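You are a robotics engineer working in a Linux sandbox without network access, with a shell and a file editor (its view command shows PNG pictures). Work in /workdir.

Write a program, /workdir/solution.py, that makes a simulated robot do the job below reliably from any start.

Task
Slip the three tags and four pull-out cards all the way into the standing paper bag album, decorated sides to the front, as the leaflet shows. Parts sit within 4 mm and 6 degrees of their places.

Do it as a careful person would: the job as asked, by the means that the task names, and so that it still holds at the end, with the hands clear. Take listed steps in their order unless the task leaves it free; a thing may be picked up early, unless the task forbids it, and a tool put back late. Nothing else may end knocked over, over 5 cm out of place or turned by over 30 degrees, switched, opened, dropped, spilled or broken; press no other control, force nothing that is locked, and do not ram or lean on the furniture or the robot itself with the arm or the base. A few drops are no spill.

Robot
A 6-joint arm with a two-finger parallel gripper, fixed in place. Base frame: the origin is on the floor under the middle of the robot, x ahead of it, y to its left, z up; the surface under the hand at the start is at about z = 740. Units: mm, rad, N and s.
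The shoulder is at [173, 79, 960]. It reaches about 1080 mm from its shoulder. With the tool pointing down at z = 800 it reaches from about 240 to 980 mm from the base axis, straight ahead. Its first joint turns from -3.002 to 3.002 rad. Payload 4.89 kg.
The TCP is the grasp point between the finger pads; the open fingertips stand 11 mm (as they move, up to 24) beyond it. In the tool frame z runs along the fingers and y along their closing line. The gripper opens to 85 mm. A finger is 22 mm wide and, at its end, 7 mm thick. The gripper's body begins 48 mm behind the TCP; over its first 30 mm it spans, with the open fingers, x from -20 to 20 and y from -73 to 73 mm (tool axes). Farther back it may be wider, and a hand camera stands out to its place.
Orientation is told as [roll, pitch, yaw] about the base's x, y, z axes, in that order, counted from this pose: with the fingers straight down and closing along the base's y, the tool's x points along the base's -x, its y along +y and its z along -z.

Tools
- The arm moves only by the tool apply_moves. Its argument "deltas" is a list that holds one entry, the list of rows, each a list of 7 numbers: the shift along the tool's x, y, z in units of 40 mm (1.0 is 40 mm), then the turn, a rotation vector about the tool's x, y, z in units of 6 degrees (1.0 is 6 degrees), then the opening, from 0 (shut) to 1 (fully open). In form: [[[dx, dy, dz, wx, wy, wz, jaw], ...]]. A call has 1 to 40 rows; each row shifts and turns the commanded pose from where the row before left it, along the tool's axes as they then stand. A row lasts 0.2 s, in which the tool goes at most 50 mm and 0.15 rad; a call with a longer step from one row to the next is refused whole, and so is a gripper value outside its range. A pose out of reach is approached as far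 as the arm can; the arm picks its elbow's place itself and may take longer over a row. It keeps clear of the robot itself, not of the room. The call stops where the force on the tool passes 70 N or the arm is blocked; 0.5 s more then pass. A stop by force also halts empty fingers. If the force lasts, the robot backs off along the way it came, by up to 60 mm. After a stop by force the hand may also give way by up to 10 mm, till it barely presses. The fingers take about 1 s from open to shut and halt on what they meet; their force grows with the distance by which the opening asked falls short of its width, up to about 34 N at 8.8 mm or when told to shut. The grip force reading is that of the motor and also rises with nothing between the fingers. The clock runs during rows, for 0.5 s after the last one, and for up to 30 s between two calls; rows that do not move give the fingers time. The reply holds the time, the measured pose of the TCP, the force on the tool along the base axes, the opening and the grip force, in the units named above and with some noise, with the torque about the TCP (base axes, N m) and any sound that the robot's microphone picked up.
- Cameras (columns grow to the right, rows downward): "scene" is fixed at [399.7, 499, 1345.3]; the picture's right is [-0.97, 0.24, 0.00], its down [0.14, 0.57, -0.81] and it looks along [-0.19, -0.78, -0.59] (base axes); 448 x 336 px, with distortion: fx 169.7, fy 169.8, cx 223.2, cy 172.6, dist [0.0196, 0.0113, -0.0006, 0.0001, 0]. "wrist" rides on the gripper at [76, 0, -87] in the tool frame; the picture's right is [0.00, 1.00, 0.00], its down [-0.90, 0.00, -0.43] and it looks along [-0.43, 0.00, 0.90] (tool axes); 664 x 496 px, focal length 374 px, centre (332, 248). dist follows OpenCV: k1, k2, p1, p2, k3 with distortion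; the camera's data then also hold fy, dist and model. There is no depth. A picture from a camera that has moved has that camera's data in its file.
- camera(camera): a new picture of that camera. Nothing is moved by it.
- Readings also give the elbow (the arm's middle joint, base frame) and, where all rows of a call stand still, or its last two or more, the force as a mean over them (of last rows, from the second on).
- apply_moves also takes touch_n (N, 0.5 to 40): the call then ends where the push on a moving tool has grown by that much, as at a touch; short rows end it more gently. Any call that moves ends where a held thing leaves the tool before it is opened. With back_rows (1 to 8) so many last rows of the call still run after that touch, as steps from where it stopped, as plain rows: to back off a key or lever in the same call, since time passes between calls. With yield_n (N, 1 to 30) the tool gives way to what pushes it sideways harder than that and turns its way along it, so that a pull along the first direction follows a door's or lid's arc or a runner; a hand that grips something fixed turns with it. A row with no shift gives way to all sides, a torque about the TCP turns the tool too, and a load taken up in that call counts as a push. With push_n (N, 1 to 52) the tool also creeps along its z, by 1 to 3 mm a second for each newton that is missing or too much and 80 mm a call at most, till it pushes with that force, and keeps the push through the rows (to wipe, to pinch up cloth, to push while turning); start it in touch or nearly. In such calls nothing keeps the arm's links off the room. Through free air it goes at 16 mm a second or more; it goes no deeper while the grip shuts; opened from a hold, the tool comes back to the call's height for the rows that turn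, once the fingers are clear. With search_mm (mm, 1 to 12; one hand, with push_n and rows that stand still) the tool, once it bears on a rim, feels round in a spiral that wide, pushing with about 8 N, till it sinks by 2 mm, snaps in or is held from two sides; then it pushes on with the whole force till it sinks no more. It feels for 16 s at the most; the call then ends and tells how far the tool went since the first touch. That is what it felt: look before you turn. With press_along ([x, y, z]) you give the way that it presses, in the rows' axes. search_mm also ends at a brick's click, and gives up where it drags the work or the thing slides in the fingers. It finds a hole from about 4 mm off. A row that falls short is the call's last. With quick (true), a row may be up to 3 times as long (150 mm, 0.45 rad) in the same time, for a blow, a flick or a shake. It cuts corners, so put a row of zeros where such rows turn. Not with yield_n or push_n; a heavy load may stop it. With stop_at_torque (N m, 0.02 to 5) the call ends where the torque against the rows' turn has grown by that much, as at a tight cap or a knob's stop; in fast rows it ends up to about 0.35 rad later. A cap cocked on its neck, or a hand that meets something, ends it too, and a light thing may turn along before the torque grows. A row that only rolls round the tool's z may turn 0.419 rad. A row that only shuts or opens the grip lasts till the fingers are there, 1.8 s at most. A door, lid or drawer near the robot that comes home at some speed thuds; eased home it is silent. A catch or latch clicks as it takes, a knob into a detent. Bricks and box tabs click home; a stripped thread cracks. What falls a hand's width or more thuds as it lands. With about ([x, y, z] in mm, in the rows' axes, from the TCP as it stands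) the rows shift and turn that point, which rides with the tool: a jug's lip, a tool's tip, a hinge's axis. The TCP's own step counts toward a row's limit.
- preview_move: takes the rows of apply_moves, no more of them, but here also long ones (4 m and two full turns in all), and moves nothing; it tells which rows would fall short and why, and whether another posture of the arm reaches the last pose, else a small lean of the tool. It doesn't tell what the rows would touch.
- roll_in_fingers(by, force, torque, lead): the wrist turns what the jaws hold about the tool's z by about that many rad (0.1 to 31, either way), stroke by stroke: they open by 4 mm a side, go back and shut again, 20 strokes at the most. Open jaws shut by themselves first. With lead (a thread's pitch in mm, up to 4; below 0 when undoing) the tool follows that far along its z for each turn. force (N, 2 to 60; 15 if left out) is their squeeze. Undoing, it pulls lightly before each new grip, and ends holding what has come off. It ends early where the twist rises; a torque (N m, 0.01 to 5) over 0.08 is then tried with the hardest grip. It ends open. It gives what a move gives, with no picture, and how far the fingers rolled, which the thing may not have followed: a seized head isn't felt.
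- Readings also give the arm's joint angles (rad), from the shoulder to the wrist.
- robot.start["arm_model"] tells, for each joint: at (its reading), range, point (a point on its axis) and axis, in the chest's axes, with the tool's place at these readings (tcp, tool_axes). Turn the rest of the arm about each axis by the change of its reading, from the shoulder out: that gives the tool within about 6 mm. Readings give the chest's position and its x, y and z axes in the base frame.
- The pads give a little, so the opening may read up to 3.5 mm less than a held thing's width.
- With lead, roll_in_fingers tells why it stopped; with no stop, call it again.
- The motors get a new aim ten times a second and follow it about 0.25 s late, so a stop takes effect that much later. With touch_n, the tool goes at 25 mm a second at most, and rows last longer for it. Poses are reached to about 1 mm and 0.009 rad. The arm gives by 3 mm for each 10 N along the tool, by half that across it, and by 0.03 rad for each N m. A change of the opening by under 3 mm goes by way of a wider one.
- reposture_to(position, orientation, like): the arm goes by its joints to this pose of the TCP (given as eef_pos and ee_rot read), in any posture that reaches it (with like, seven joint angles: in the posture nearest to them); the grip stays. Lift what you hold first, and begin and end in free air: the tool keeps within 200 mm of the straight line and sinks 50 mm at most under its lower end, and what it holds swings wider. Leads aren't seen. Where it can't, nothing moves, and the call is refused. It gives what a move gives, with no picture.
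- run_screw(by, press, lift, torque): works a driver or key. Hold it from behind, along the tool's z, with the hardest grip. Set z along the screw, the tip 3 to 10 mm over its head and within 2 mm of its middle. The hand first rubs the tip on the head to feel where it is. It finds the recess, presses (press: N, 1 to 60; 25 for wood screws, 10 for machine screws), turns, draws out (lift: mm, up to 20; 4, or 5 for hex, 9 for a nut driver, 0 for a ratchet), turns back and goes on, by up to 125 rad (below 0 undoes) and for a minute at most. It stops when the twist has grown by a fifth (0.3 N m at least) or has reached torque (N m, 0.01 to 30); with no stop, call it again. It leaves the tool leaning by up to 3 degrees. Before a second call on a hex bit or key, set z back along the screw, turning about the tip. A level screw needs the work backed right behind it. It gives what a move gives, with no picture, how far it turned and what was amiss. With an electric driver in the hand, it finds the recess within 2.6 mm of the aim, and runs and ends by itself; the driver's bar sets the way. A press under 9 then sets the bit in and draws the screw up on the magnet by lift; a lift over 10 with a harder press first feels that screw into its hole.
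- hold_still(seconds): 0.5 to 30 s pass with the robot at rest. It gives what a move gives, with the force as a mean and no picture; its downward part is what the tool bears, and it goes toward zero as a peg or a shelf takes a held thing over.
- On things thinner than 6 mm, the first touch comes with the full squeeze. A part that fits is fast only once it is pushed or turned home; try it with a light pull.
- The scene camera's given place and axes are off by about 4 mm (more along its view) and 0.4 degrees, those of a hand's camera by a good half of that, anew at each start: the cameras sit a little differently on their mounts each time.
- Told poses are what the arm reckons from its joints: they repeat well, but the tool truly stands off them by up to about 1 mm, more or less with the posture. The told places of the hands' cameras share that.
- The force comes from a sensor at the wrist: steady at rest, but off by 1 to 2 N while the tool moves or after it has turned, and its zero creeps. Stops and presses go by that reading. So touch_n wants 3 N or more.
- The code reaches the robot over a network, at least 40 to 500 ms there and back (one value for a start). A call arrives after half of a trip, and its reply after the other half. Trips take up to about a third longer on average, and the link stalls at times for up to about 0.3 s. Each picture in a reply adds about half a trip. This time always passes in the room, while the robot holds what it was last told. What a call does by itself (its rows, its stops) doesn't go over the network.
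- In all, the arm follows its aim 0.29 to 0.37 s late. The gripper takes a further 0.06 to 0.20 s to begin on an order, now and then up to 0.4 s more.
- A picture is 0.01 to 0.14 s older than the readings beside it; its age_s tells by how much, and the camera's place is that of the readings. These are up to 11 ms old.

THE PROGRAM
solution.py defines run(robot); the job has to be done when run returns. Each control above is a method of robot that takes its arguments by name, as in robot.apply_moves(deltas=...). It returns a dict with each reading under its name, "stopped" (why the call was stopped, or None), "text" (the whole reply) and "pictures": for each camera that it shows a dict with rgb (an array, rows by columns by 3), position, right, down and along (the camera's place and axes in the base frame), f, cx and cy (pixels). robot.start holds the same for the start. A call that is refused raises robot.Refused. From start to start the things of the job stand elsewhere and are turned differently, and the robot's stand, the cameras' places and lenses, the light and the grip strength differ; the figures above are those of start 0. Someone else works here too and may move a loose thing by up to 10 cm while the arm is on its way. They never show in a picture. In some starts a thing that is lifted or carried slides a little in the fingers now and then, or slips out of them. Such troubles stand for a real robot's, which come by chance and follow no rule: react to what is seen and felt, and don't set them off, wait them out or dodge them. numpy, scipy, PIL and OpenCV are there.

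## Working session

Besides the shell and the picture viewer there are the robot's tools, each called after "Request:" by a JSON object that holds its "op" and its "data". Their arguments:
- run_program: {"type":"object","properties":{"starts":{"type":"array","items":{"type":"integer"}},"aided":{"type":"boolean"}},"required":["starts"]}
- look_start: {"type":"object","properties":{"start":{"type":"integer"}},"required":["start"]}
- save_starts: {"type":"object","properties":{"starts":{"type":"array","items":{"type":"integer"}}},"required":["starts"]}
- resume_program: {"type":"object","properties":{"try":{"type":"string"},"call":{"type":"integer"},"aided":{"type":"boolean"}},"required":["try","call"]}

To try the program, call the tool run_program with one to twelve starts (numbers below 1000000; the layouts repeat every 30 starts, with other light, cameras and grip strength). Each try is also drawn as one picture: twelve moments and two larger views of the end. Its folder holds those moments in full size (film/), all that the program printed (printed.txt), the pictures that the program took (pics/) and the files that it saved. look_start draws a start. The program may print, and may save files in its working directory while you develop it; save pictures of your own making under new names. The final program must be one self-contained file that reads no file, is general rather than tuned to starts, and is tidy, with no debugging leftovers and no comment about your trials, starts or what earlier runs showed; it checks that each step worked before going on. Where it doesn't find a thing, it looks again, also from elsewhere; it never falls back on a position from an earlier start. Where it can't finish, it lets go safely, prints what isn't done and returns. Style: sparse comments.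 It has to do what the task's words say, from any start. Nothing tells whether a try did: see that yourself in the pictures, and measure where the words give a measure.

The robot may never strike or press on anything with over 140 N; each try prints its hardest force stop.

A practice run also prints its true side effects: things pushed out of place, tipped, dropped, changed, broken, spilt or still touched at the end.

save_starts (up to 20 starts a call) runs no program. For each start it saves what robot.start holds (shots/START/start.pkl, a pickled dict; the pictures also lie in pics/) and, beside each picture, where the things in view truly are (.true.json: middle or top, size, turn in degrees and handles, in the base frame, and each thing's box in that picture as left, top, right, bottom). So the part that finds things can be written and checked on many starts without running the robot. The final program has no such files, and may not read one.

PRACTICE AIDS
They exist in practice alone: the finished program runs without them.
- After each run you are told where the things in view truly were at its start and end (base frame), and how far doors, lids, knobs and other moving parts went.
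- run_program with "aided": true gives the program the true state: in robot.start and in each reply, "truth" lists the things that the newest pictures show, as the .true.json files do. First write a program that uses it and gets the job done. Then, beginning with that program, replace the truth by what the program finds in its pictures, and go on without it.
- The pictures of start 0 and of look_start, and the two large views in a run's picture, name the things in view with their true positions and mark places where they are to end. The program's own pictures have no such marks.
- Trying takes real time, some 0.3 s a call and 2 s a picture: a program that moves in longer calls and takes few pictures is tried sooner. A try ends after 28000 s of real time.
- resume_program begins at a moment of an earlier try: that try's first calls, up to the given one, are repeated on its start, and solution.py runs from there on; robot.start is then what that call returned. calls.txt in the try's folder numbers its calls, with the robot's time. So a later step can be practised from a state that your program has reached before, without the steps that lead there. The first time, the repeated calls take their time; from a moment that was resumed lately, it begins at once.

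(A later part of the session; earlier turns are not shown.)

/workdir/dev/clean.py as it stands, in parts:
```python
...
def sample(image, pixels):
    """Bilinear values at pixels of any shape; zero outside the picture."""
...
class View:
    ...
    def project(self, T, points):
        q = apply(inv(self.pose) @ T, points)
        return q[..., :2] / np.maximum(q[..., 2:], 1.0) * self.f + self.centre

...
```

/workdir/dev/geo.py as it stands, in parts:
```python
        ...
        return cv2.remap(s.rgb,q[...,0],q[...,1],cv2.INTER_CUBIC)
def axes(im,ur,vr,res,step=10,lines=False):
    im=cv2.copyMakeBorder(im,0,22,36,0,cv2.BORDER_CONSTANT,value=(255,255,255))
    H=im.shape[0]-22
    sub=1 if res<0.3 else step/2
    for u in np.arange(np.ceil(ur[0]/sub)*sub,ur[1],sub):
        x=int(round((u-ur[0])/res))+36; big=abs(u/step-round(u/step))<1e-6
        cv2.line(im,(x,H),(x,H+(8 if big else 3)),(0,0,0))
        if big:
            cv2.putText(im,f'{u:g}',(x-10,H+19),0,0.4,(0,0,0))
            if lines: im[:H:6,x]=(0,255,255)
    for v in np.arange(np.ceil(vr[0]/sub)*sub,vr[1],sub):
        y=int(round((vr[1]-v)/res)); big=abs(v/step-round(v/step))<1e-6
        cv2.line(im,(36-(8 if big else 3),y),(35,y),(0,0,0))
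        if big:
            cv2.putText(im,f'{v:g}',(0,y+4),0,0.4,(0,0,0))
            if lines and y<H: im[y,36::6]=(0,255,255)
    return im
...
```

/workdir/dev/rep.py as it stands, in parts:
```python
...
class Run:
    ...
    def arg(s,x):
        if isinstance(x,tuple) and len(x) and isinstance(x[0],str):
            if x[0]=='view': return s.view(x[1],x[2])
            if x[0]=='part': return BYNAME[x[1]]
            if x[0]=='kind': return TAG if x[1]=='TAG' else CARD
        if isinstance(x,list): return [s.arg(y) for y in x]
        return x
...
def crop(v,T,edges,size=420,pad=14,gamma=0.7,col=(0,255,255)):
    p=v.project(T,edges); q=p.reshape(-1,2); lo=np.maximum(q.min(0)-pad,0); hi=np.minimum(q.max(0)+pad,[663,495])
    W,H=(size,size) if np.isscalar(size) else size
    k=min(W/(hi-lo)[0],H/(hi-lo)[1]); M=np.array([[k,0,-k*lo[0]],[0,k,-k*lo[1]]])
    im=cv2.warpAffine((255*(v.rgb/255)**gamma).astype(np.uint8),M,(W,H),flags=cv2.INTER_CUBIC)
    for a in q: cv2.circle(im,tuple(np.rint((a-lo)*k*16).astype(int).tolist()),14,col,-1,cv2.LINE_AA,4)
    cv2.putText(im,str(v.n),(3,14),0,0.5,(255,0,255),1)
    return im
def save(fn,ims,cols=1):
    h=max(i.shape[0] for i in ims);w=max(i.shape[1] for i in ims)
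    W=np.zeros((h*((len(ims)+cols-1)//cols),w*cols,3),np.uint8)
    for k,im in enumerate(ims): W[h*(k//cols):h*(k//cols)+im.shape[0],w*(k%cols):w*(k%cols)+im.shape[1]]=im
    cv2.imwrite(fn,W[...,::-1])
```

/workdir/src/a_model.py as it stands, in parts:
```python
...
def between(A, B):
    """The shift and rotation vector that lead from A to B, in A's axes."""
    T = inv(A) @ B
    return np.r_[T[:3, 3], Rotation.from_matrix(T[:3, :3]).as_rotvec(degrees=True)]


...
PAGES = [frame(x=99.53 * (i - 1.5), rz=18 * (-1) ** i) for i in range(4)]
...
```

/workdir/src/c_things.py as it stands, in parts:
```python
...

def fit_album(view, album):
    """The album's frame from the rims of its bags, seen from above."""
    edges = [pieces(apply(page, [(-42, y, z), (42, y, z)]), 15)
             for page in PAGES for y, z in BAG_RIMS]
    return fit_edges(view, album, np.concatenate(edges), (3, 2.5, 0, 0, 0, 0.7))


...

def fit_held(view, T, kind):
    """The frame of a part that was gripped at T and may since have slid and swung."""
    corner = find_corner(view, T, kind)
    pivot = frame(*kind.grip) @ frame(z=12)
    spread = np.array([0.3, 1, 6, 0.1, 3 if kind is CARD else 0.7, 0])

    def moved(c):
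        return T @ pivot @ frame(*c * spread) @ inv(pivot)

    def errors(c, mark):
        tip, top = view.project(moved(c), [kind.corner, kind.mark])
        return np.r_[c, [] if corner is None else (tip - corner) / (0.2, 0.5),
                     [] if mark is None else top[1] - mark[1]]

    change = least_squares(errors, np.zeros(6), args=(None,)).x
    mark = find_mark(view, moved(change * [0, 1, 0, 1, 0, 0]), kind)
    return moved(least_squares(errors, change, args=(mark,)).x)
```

```bash
cd /workdir && cat > dev/heldv.py <<'E'
exec(open('/workdir/dev/rep.py').read())
def held_im(v,T,kind,label,pts=()):
    im=v.rgb[135:435,312:352]; im=(255*(im/255.)**0.6).astype(np.uint8)
    im=cv2.resize(im,None,fx=3,fy=3,interpolation=cv2.INTER_CUBIC); im[:,-2:]=255
    for p in v.project(T,[kind.corner,kind.mark]):
        x,y=np.rint((p-[312,135])*3+1).astype(int); cv2.line(im,(x-40,y),(x-18,y),(0,255,255)); cv2.line(im,(x,0),(x,14),(0,255,255))
    for k,l in enumerate(label.split('|')): cv2.putText(im,l,(2,850+14*k),0,0.4,(255,255,0),1)
    return im
if __name__=='__main__':
    ims=[]
    for spec in sys.argv[1:]:
        d,ix=spec.split(':'); r=Run('runs/'+d); L=[c for c in r.calls if c[0]=='fit_held']
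        for i in ix.split(','):
            c=L[int(i)]; a=[r.arg(x) for x in c[1]]; ims.append(held_im(a[0],c[2],a[2],f'{d}|{i} #{a[0].n}'))
    cv2.imwrite('/tmp/m.png',np.hstack(ims)[...,::-1])
E
python3 dev/heldv.py 014_start18:3,4,5 014_start10:0,1,2,8 014_start13:2,8 014_start23:0,2 014_start6:0,1 014_start25:0,3; sed -n '/place fern/,/place dotted/p' runs/014_start18/log.txt | grep -E 'move|fit_e' | cut -c1-200
```

```text
 204.2 #46 move 16 {} [729.8, -171.5, 1058.7] F [-0.8, -3.1, 3.0] T [0.48, -0.24, -0.09] open 85.3 [] 
 204.2 #47 fit_edges (array([-0.3 , -0.6 , -0.  ,  0.  ,  0.  ,  0.28]), np.float64(0.61))
 208.0 #47 move 14 {} [417.0, 100.3, 978.8] F [-1.3, -1.6, 0.7] T [0.24, -0.13, 0.09] open 85.3 [] 
 208.0 #48 fit_edges (array([ 0.51,  0.4 ,  0.  ,  1.15, -0.  ,  0.  ]), np.float64(0.87))
 209.7 #48 move 4 {} [525.3, 77.1, 949.3] F [-0.3, -0.9, 0.7] T [0.13, -0.04, 0.0] open 32.4 [] 
 213.6 #49 move 15 {'touch_n': 5} [525.3, 77.2, 884.4] F [-0.1, 0.3, 0.3] T [-0.03, -0.03, 0.01] open 32.4 [] 
 215.3 #49 move 2 {} [525.2, 77.2, 884.5] F [0.2, 0.2, 0.5] T [-0.02, 0.06, 0.04] open 1.4 [] 
 218.0 #50 move 9 {} [524.4, 77.4, 1039.7] F [0.4, -0.1, 0.0] T [0.0, 0.04, -0.02] open 1.4 [] 
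 220.3 #50 move 8 {} [647.6, -136.3, 1039.8] F [-0.1, -0.2, 0.1] T [0.05, -0.03, 0.0] open 1.4 [] 
 222.5 #51 move 6 {} [674.9, -147.3, 1036.0] F [-0.7, 0.1, 0.3] T [-0.01, -0.11, -0.01] open 1.4 [] 
 225.0 #52 move 8 {'touch_n': 3} [675.6, -148.1, 1015.6] F [0.0, -0.6, 0.6] T [0.06, -0.01, 0.01] open 1.4 [] 
 226.4 #53 move 20 {'touch_n': 3} [675.4, -148.3, 1014.4] F [0.3, 0.1, 0.8] T [-0.02, 0.06, -0.01] open 1.4 ['stopped in row 3: the force on the tool changed by as much as was aske'] 
 228.1 #53 move 5 {} [675.7, -148.7, 1046.4] F [0.4, -0.4, 0.3] T [0.06, 0.07, -0.02] open 1.4 [] 
 229.2 #53 move 2 {} [647.2, -138.9, 1046.4] F [0.7, -0.7, -0.6] T [0.11, 0.11, 0.0] open 1.4 [] 
 231.3 #54 move 6 {} [676.1, -145.5, 1031.7] F [1.0, -0.1, 0.5] T [0.01, 0.17, 0.01] open 1.4 [] 
 233.3 #55 move 9 {'touch_n': 3} [676.8, -146.6, 1023.3] F [0.8, -0.6, -0.1] T [0.08, 0.11, -0.01] open 0.0 ['heard: thud', 'stopped in row 6: the force on the tool changed by as much as was aske'] SL
 234.8 #55 move 2 {} [675.9, -145.7, 1023.3] F [-0.2, 0.3, -0.1] T [-0.05, -0.02, -0.01] open 10.1 [] 
 236.4 #55 move 5 {} [577.1, -92.8, 978.6] F [-0.4, -0.7, -0.4] T [0.12, -0.08, 0.07] open 85.0 [] 
 236.4 #56 fit_edges (array([-0.43, -0.  ,  5.42,  0.  ,  0.  , -0.  ]), np.float64(0.71))
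 237.8 #56 move 2 {} [565.8, -130.7, 977.5] F [-0.6, -0.5, -0.5] T [0.08, -0.1, 0.05] open 85.0 [] 
 237.8 #57 fit_edges (array([ 0.9, -0. , -1.6, -0. ,  0. ,  0. ]), np.float64(0.71))
 239.4 #57 move 3 {} [586.6, -65.0, 978.6] F [-0.9, -1.0, -0.4] T [0.13, -0.14, 0.08] open 85.0 [] 
 239.4 #58 fit_edges (array([ 2.4 , -0.  , -4.55, -0.  ,  0.  ,  0.  ]), np.float64(0.71))
```

View /tmp/m.png

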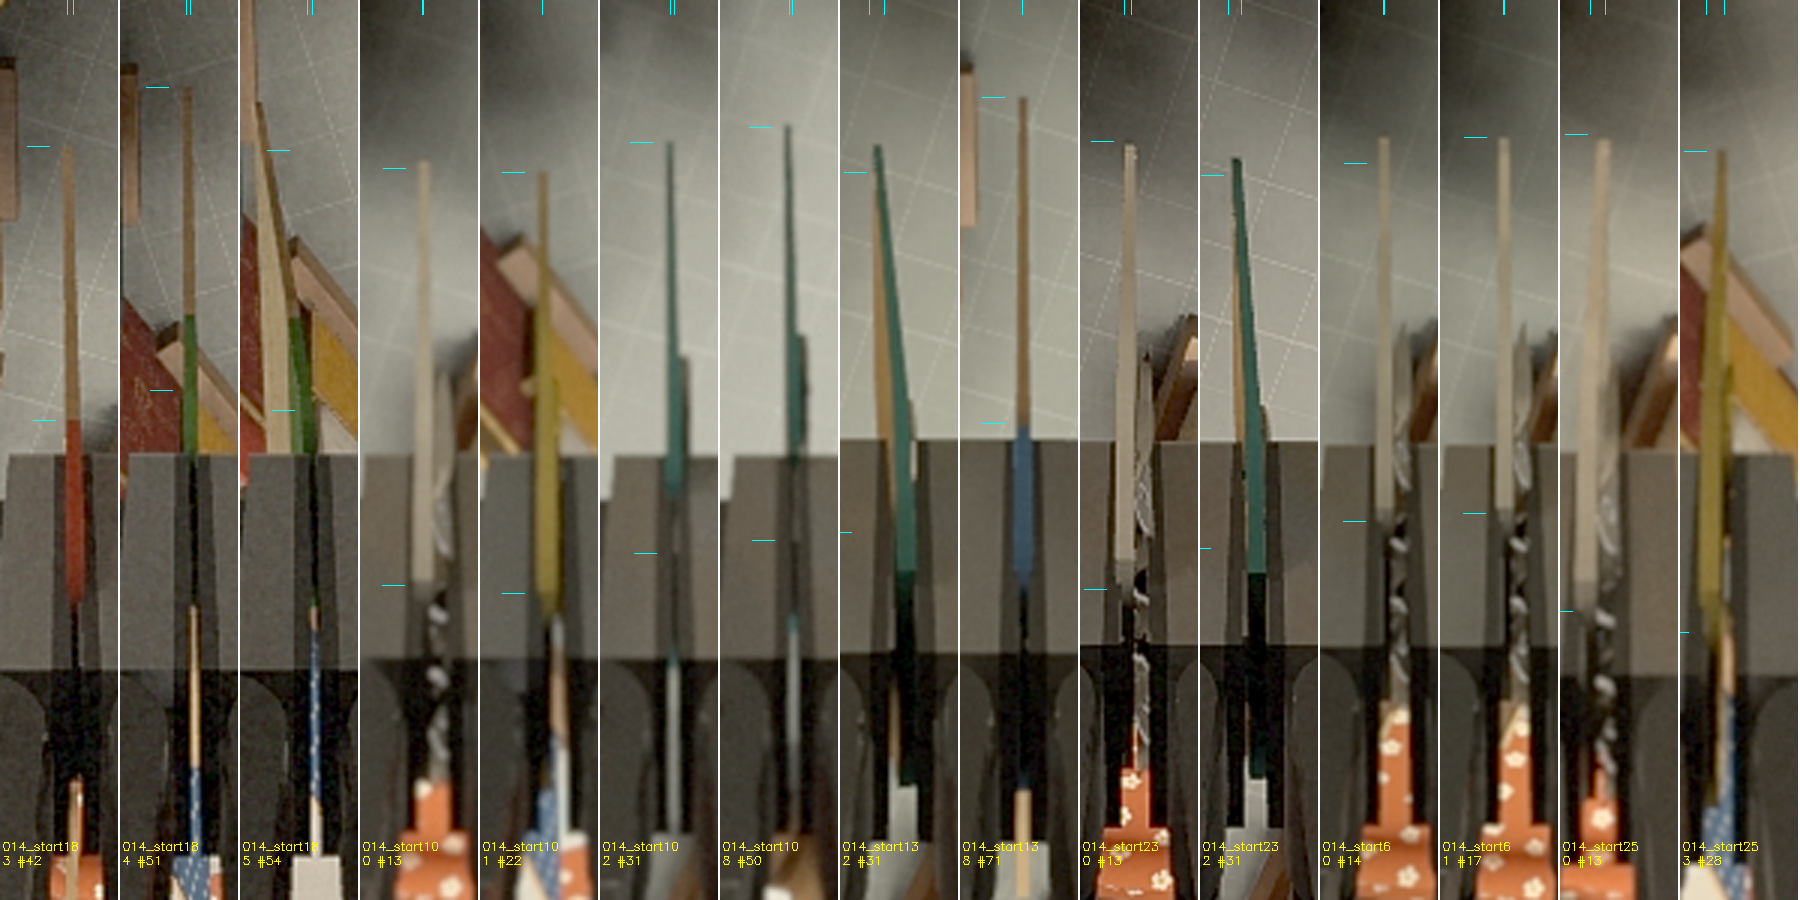

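```bash
cd /workdir && cat > /tmp/a.py <<'E'
exec(open('dev/rep.py').read())
al=[];ims=[]
for d,k in (('014_start25',6),('014_start27',6)):
    r=Run('runs/'+d); L=[c for c in r.calls if c[0]=='fit_edges' and c[1][3][5]>0]; c=L[k]; a=[r.arg(x) for x in c[1]]
    al.append(crop(a[0],c[2][0],a[2],(1700,230)))
for d,ns in (('014_start23',range(50,53)),('014_start24',range(46,49)),('014_start18',range(56,59))):
    r=Run('runs/'+d); L=[c for c in r.calls if c[0]=='fit_edges' and c[1][3][2]>0]
    for c in (L[4:5] if d[-2:]!='18' else L[4:7]):
        a=[r.arg(x) for x in c[1]]; ims.append(crop(a[0],c[2][0],a[2],340,pad=40)); print(between(a[1],c[2][0]),c[2][1])
save('/tmp/m.png',al+[np.hstack(ims)],1)
E
python3 /tmp/a.py; for d in runs/014_*; do grep -B1 '<< take' $d/log.txt | grep -o 'open [0-9.]*' | head -3 | tr '\n' ' '; echo; done
```

```text
[ 0.86  0.    4.92 -0.   -0.    0.  ] 0.7857142857142857
[ 0.    0.    3.45 -0.    0.   -0.  ] 0.9285714285714286
[-0.43 -0.    5.42  0.    0.   -0.  ] 0.7142857142857143
[ 0.9 -0.  -1.6 -0.   0.   0. ] 0.7142857142857143
[ 2.4  -0.   -4.55 -0.    0.    0.  ] 0.7142857142857143
open 3.5 open 3.2 open 1.7 
open 3.6 open 3.2 open 3.6 
open 3.6 open 3.2 open 3.6 
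open 3.6 open 1.5 open 3.6 
open 3.5 open 3.1 open 1.8 
open 3.7 open 3.1 open 3.1 
open 3.7 open 3.1 open 3.7 
open 3.7 open 3.1 open 3.1 
open 3.7 open 3.1 open 3.7 
open 3.6 open 3.2 open 3.6 
open 3.6 open 3.2 open 3.6 
open 3.6 open 3.2 open 3.6 
```

View /tmp/m.png

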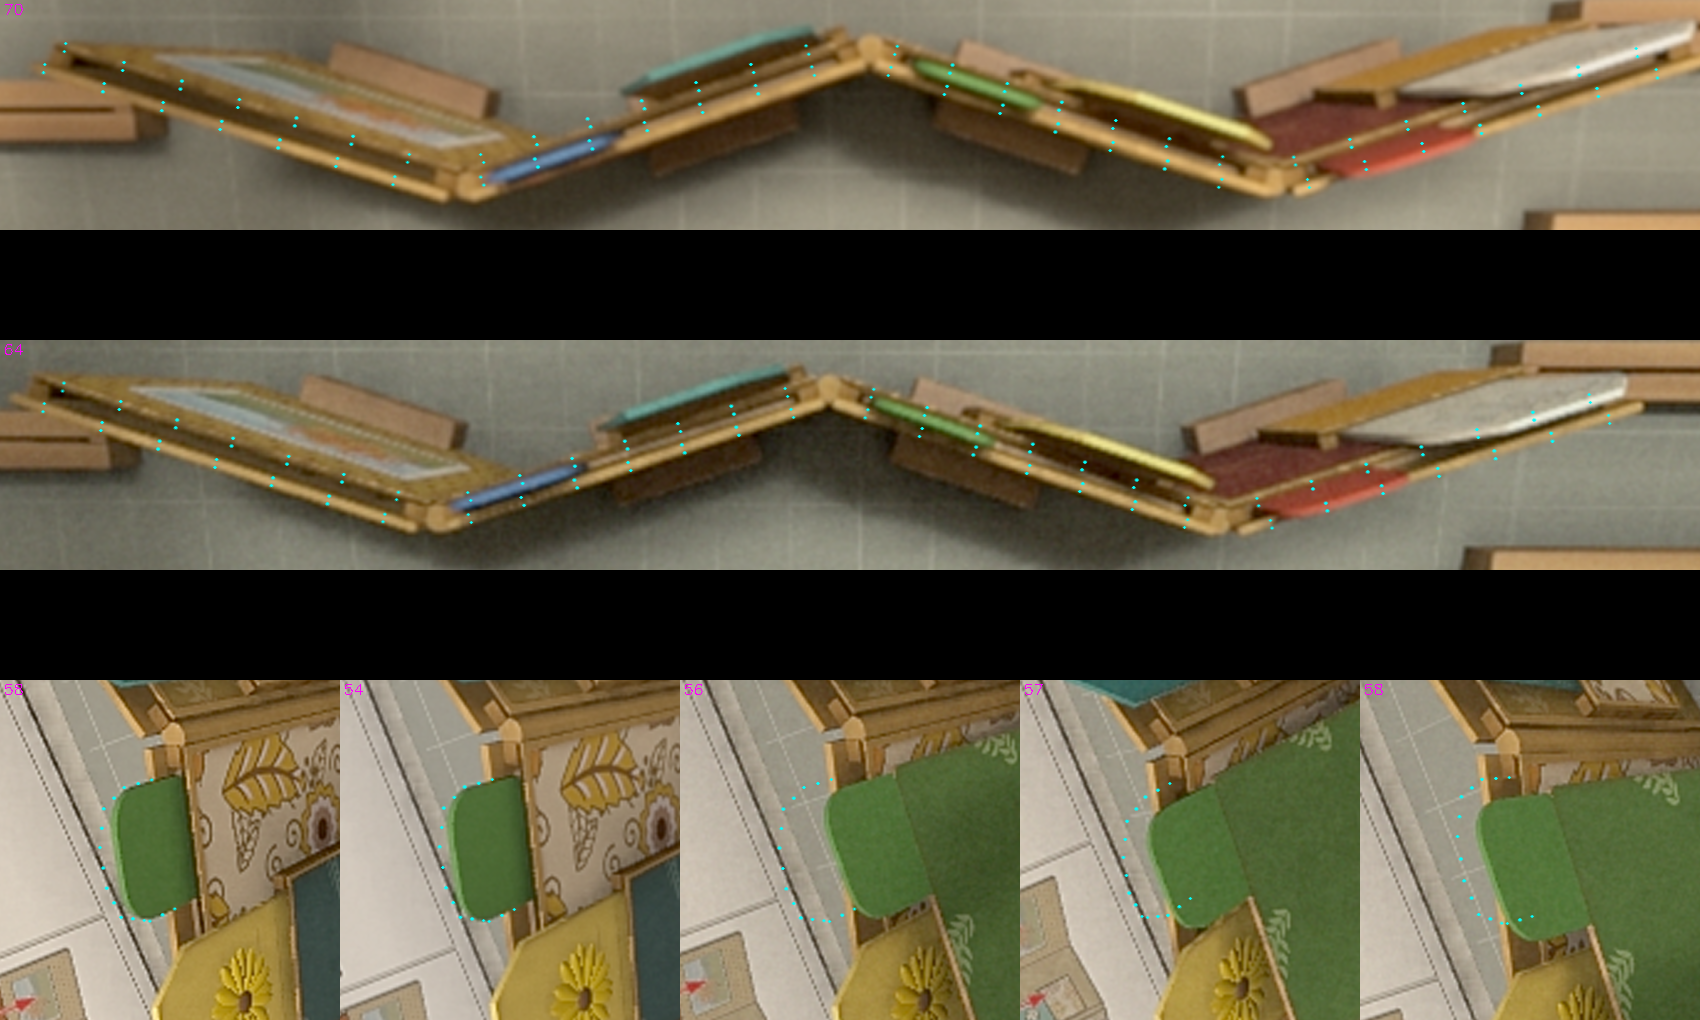

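```bash
cd /workdir && cat > /tmp/a.py <<'E'
exec(open('dev/rep.py').read())
src=open('dev/geo.py').read(); exec(src[src.index('def axes'):src.index('def save')])
ims=[]
for d,k in (('014_start25',0),('014_start25',6),('014_start27',6),('014_start8',0),('014_start22',6)):
    r=Run('runs/'+d); L=[c for c in r.calls if c[0]=='fit_album']; c=L[k]; v,T=[r.arg(x) for x in c[1]]
    for p in PAGES:
        ur,vr,res=(-56,56),(-12,12),0.25
        u=np.arange(*ur,res); w=np.arange(vr[1],vr[0],-res/1.6)
        P=np.stack(np.broadcast_arrays(u[None,:],w[:,None],116),-1)
        im=sample(v.rgb,v.project(T@p,P)); im=(255*np.clip(im/230,0,1)**0.8).astype(np.uint8)
        for y in (1.6,3.6): im[int(round((12-y)/res*1.6)),::12]=(0,255,255)
        im[::4,int(round((56-50)/res))]=(0,255,255); im[::4,int(round((56+50)/res))]=(0,255,255); im[-3:]=255; im[:,-3:]=255
        ims.append(im)
save('/tmp/m.png',ims,4)
E
python3 /tmp/a.py
```

```text
(no output)
```

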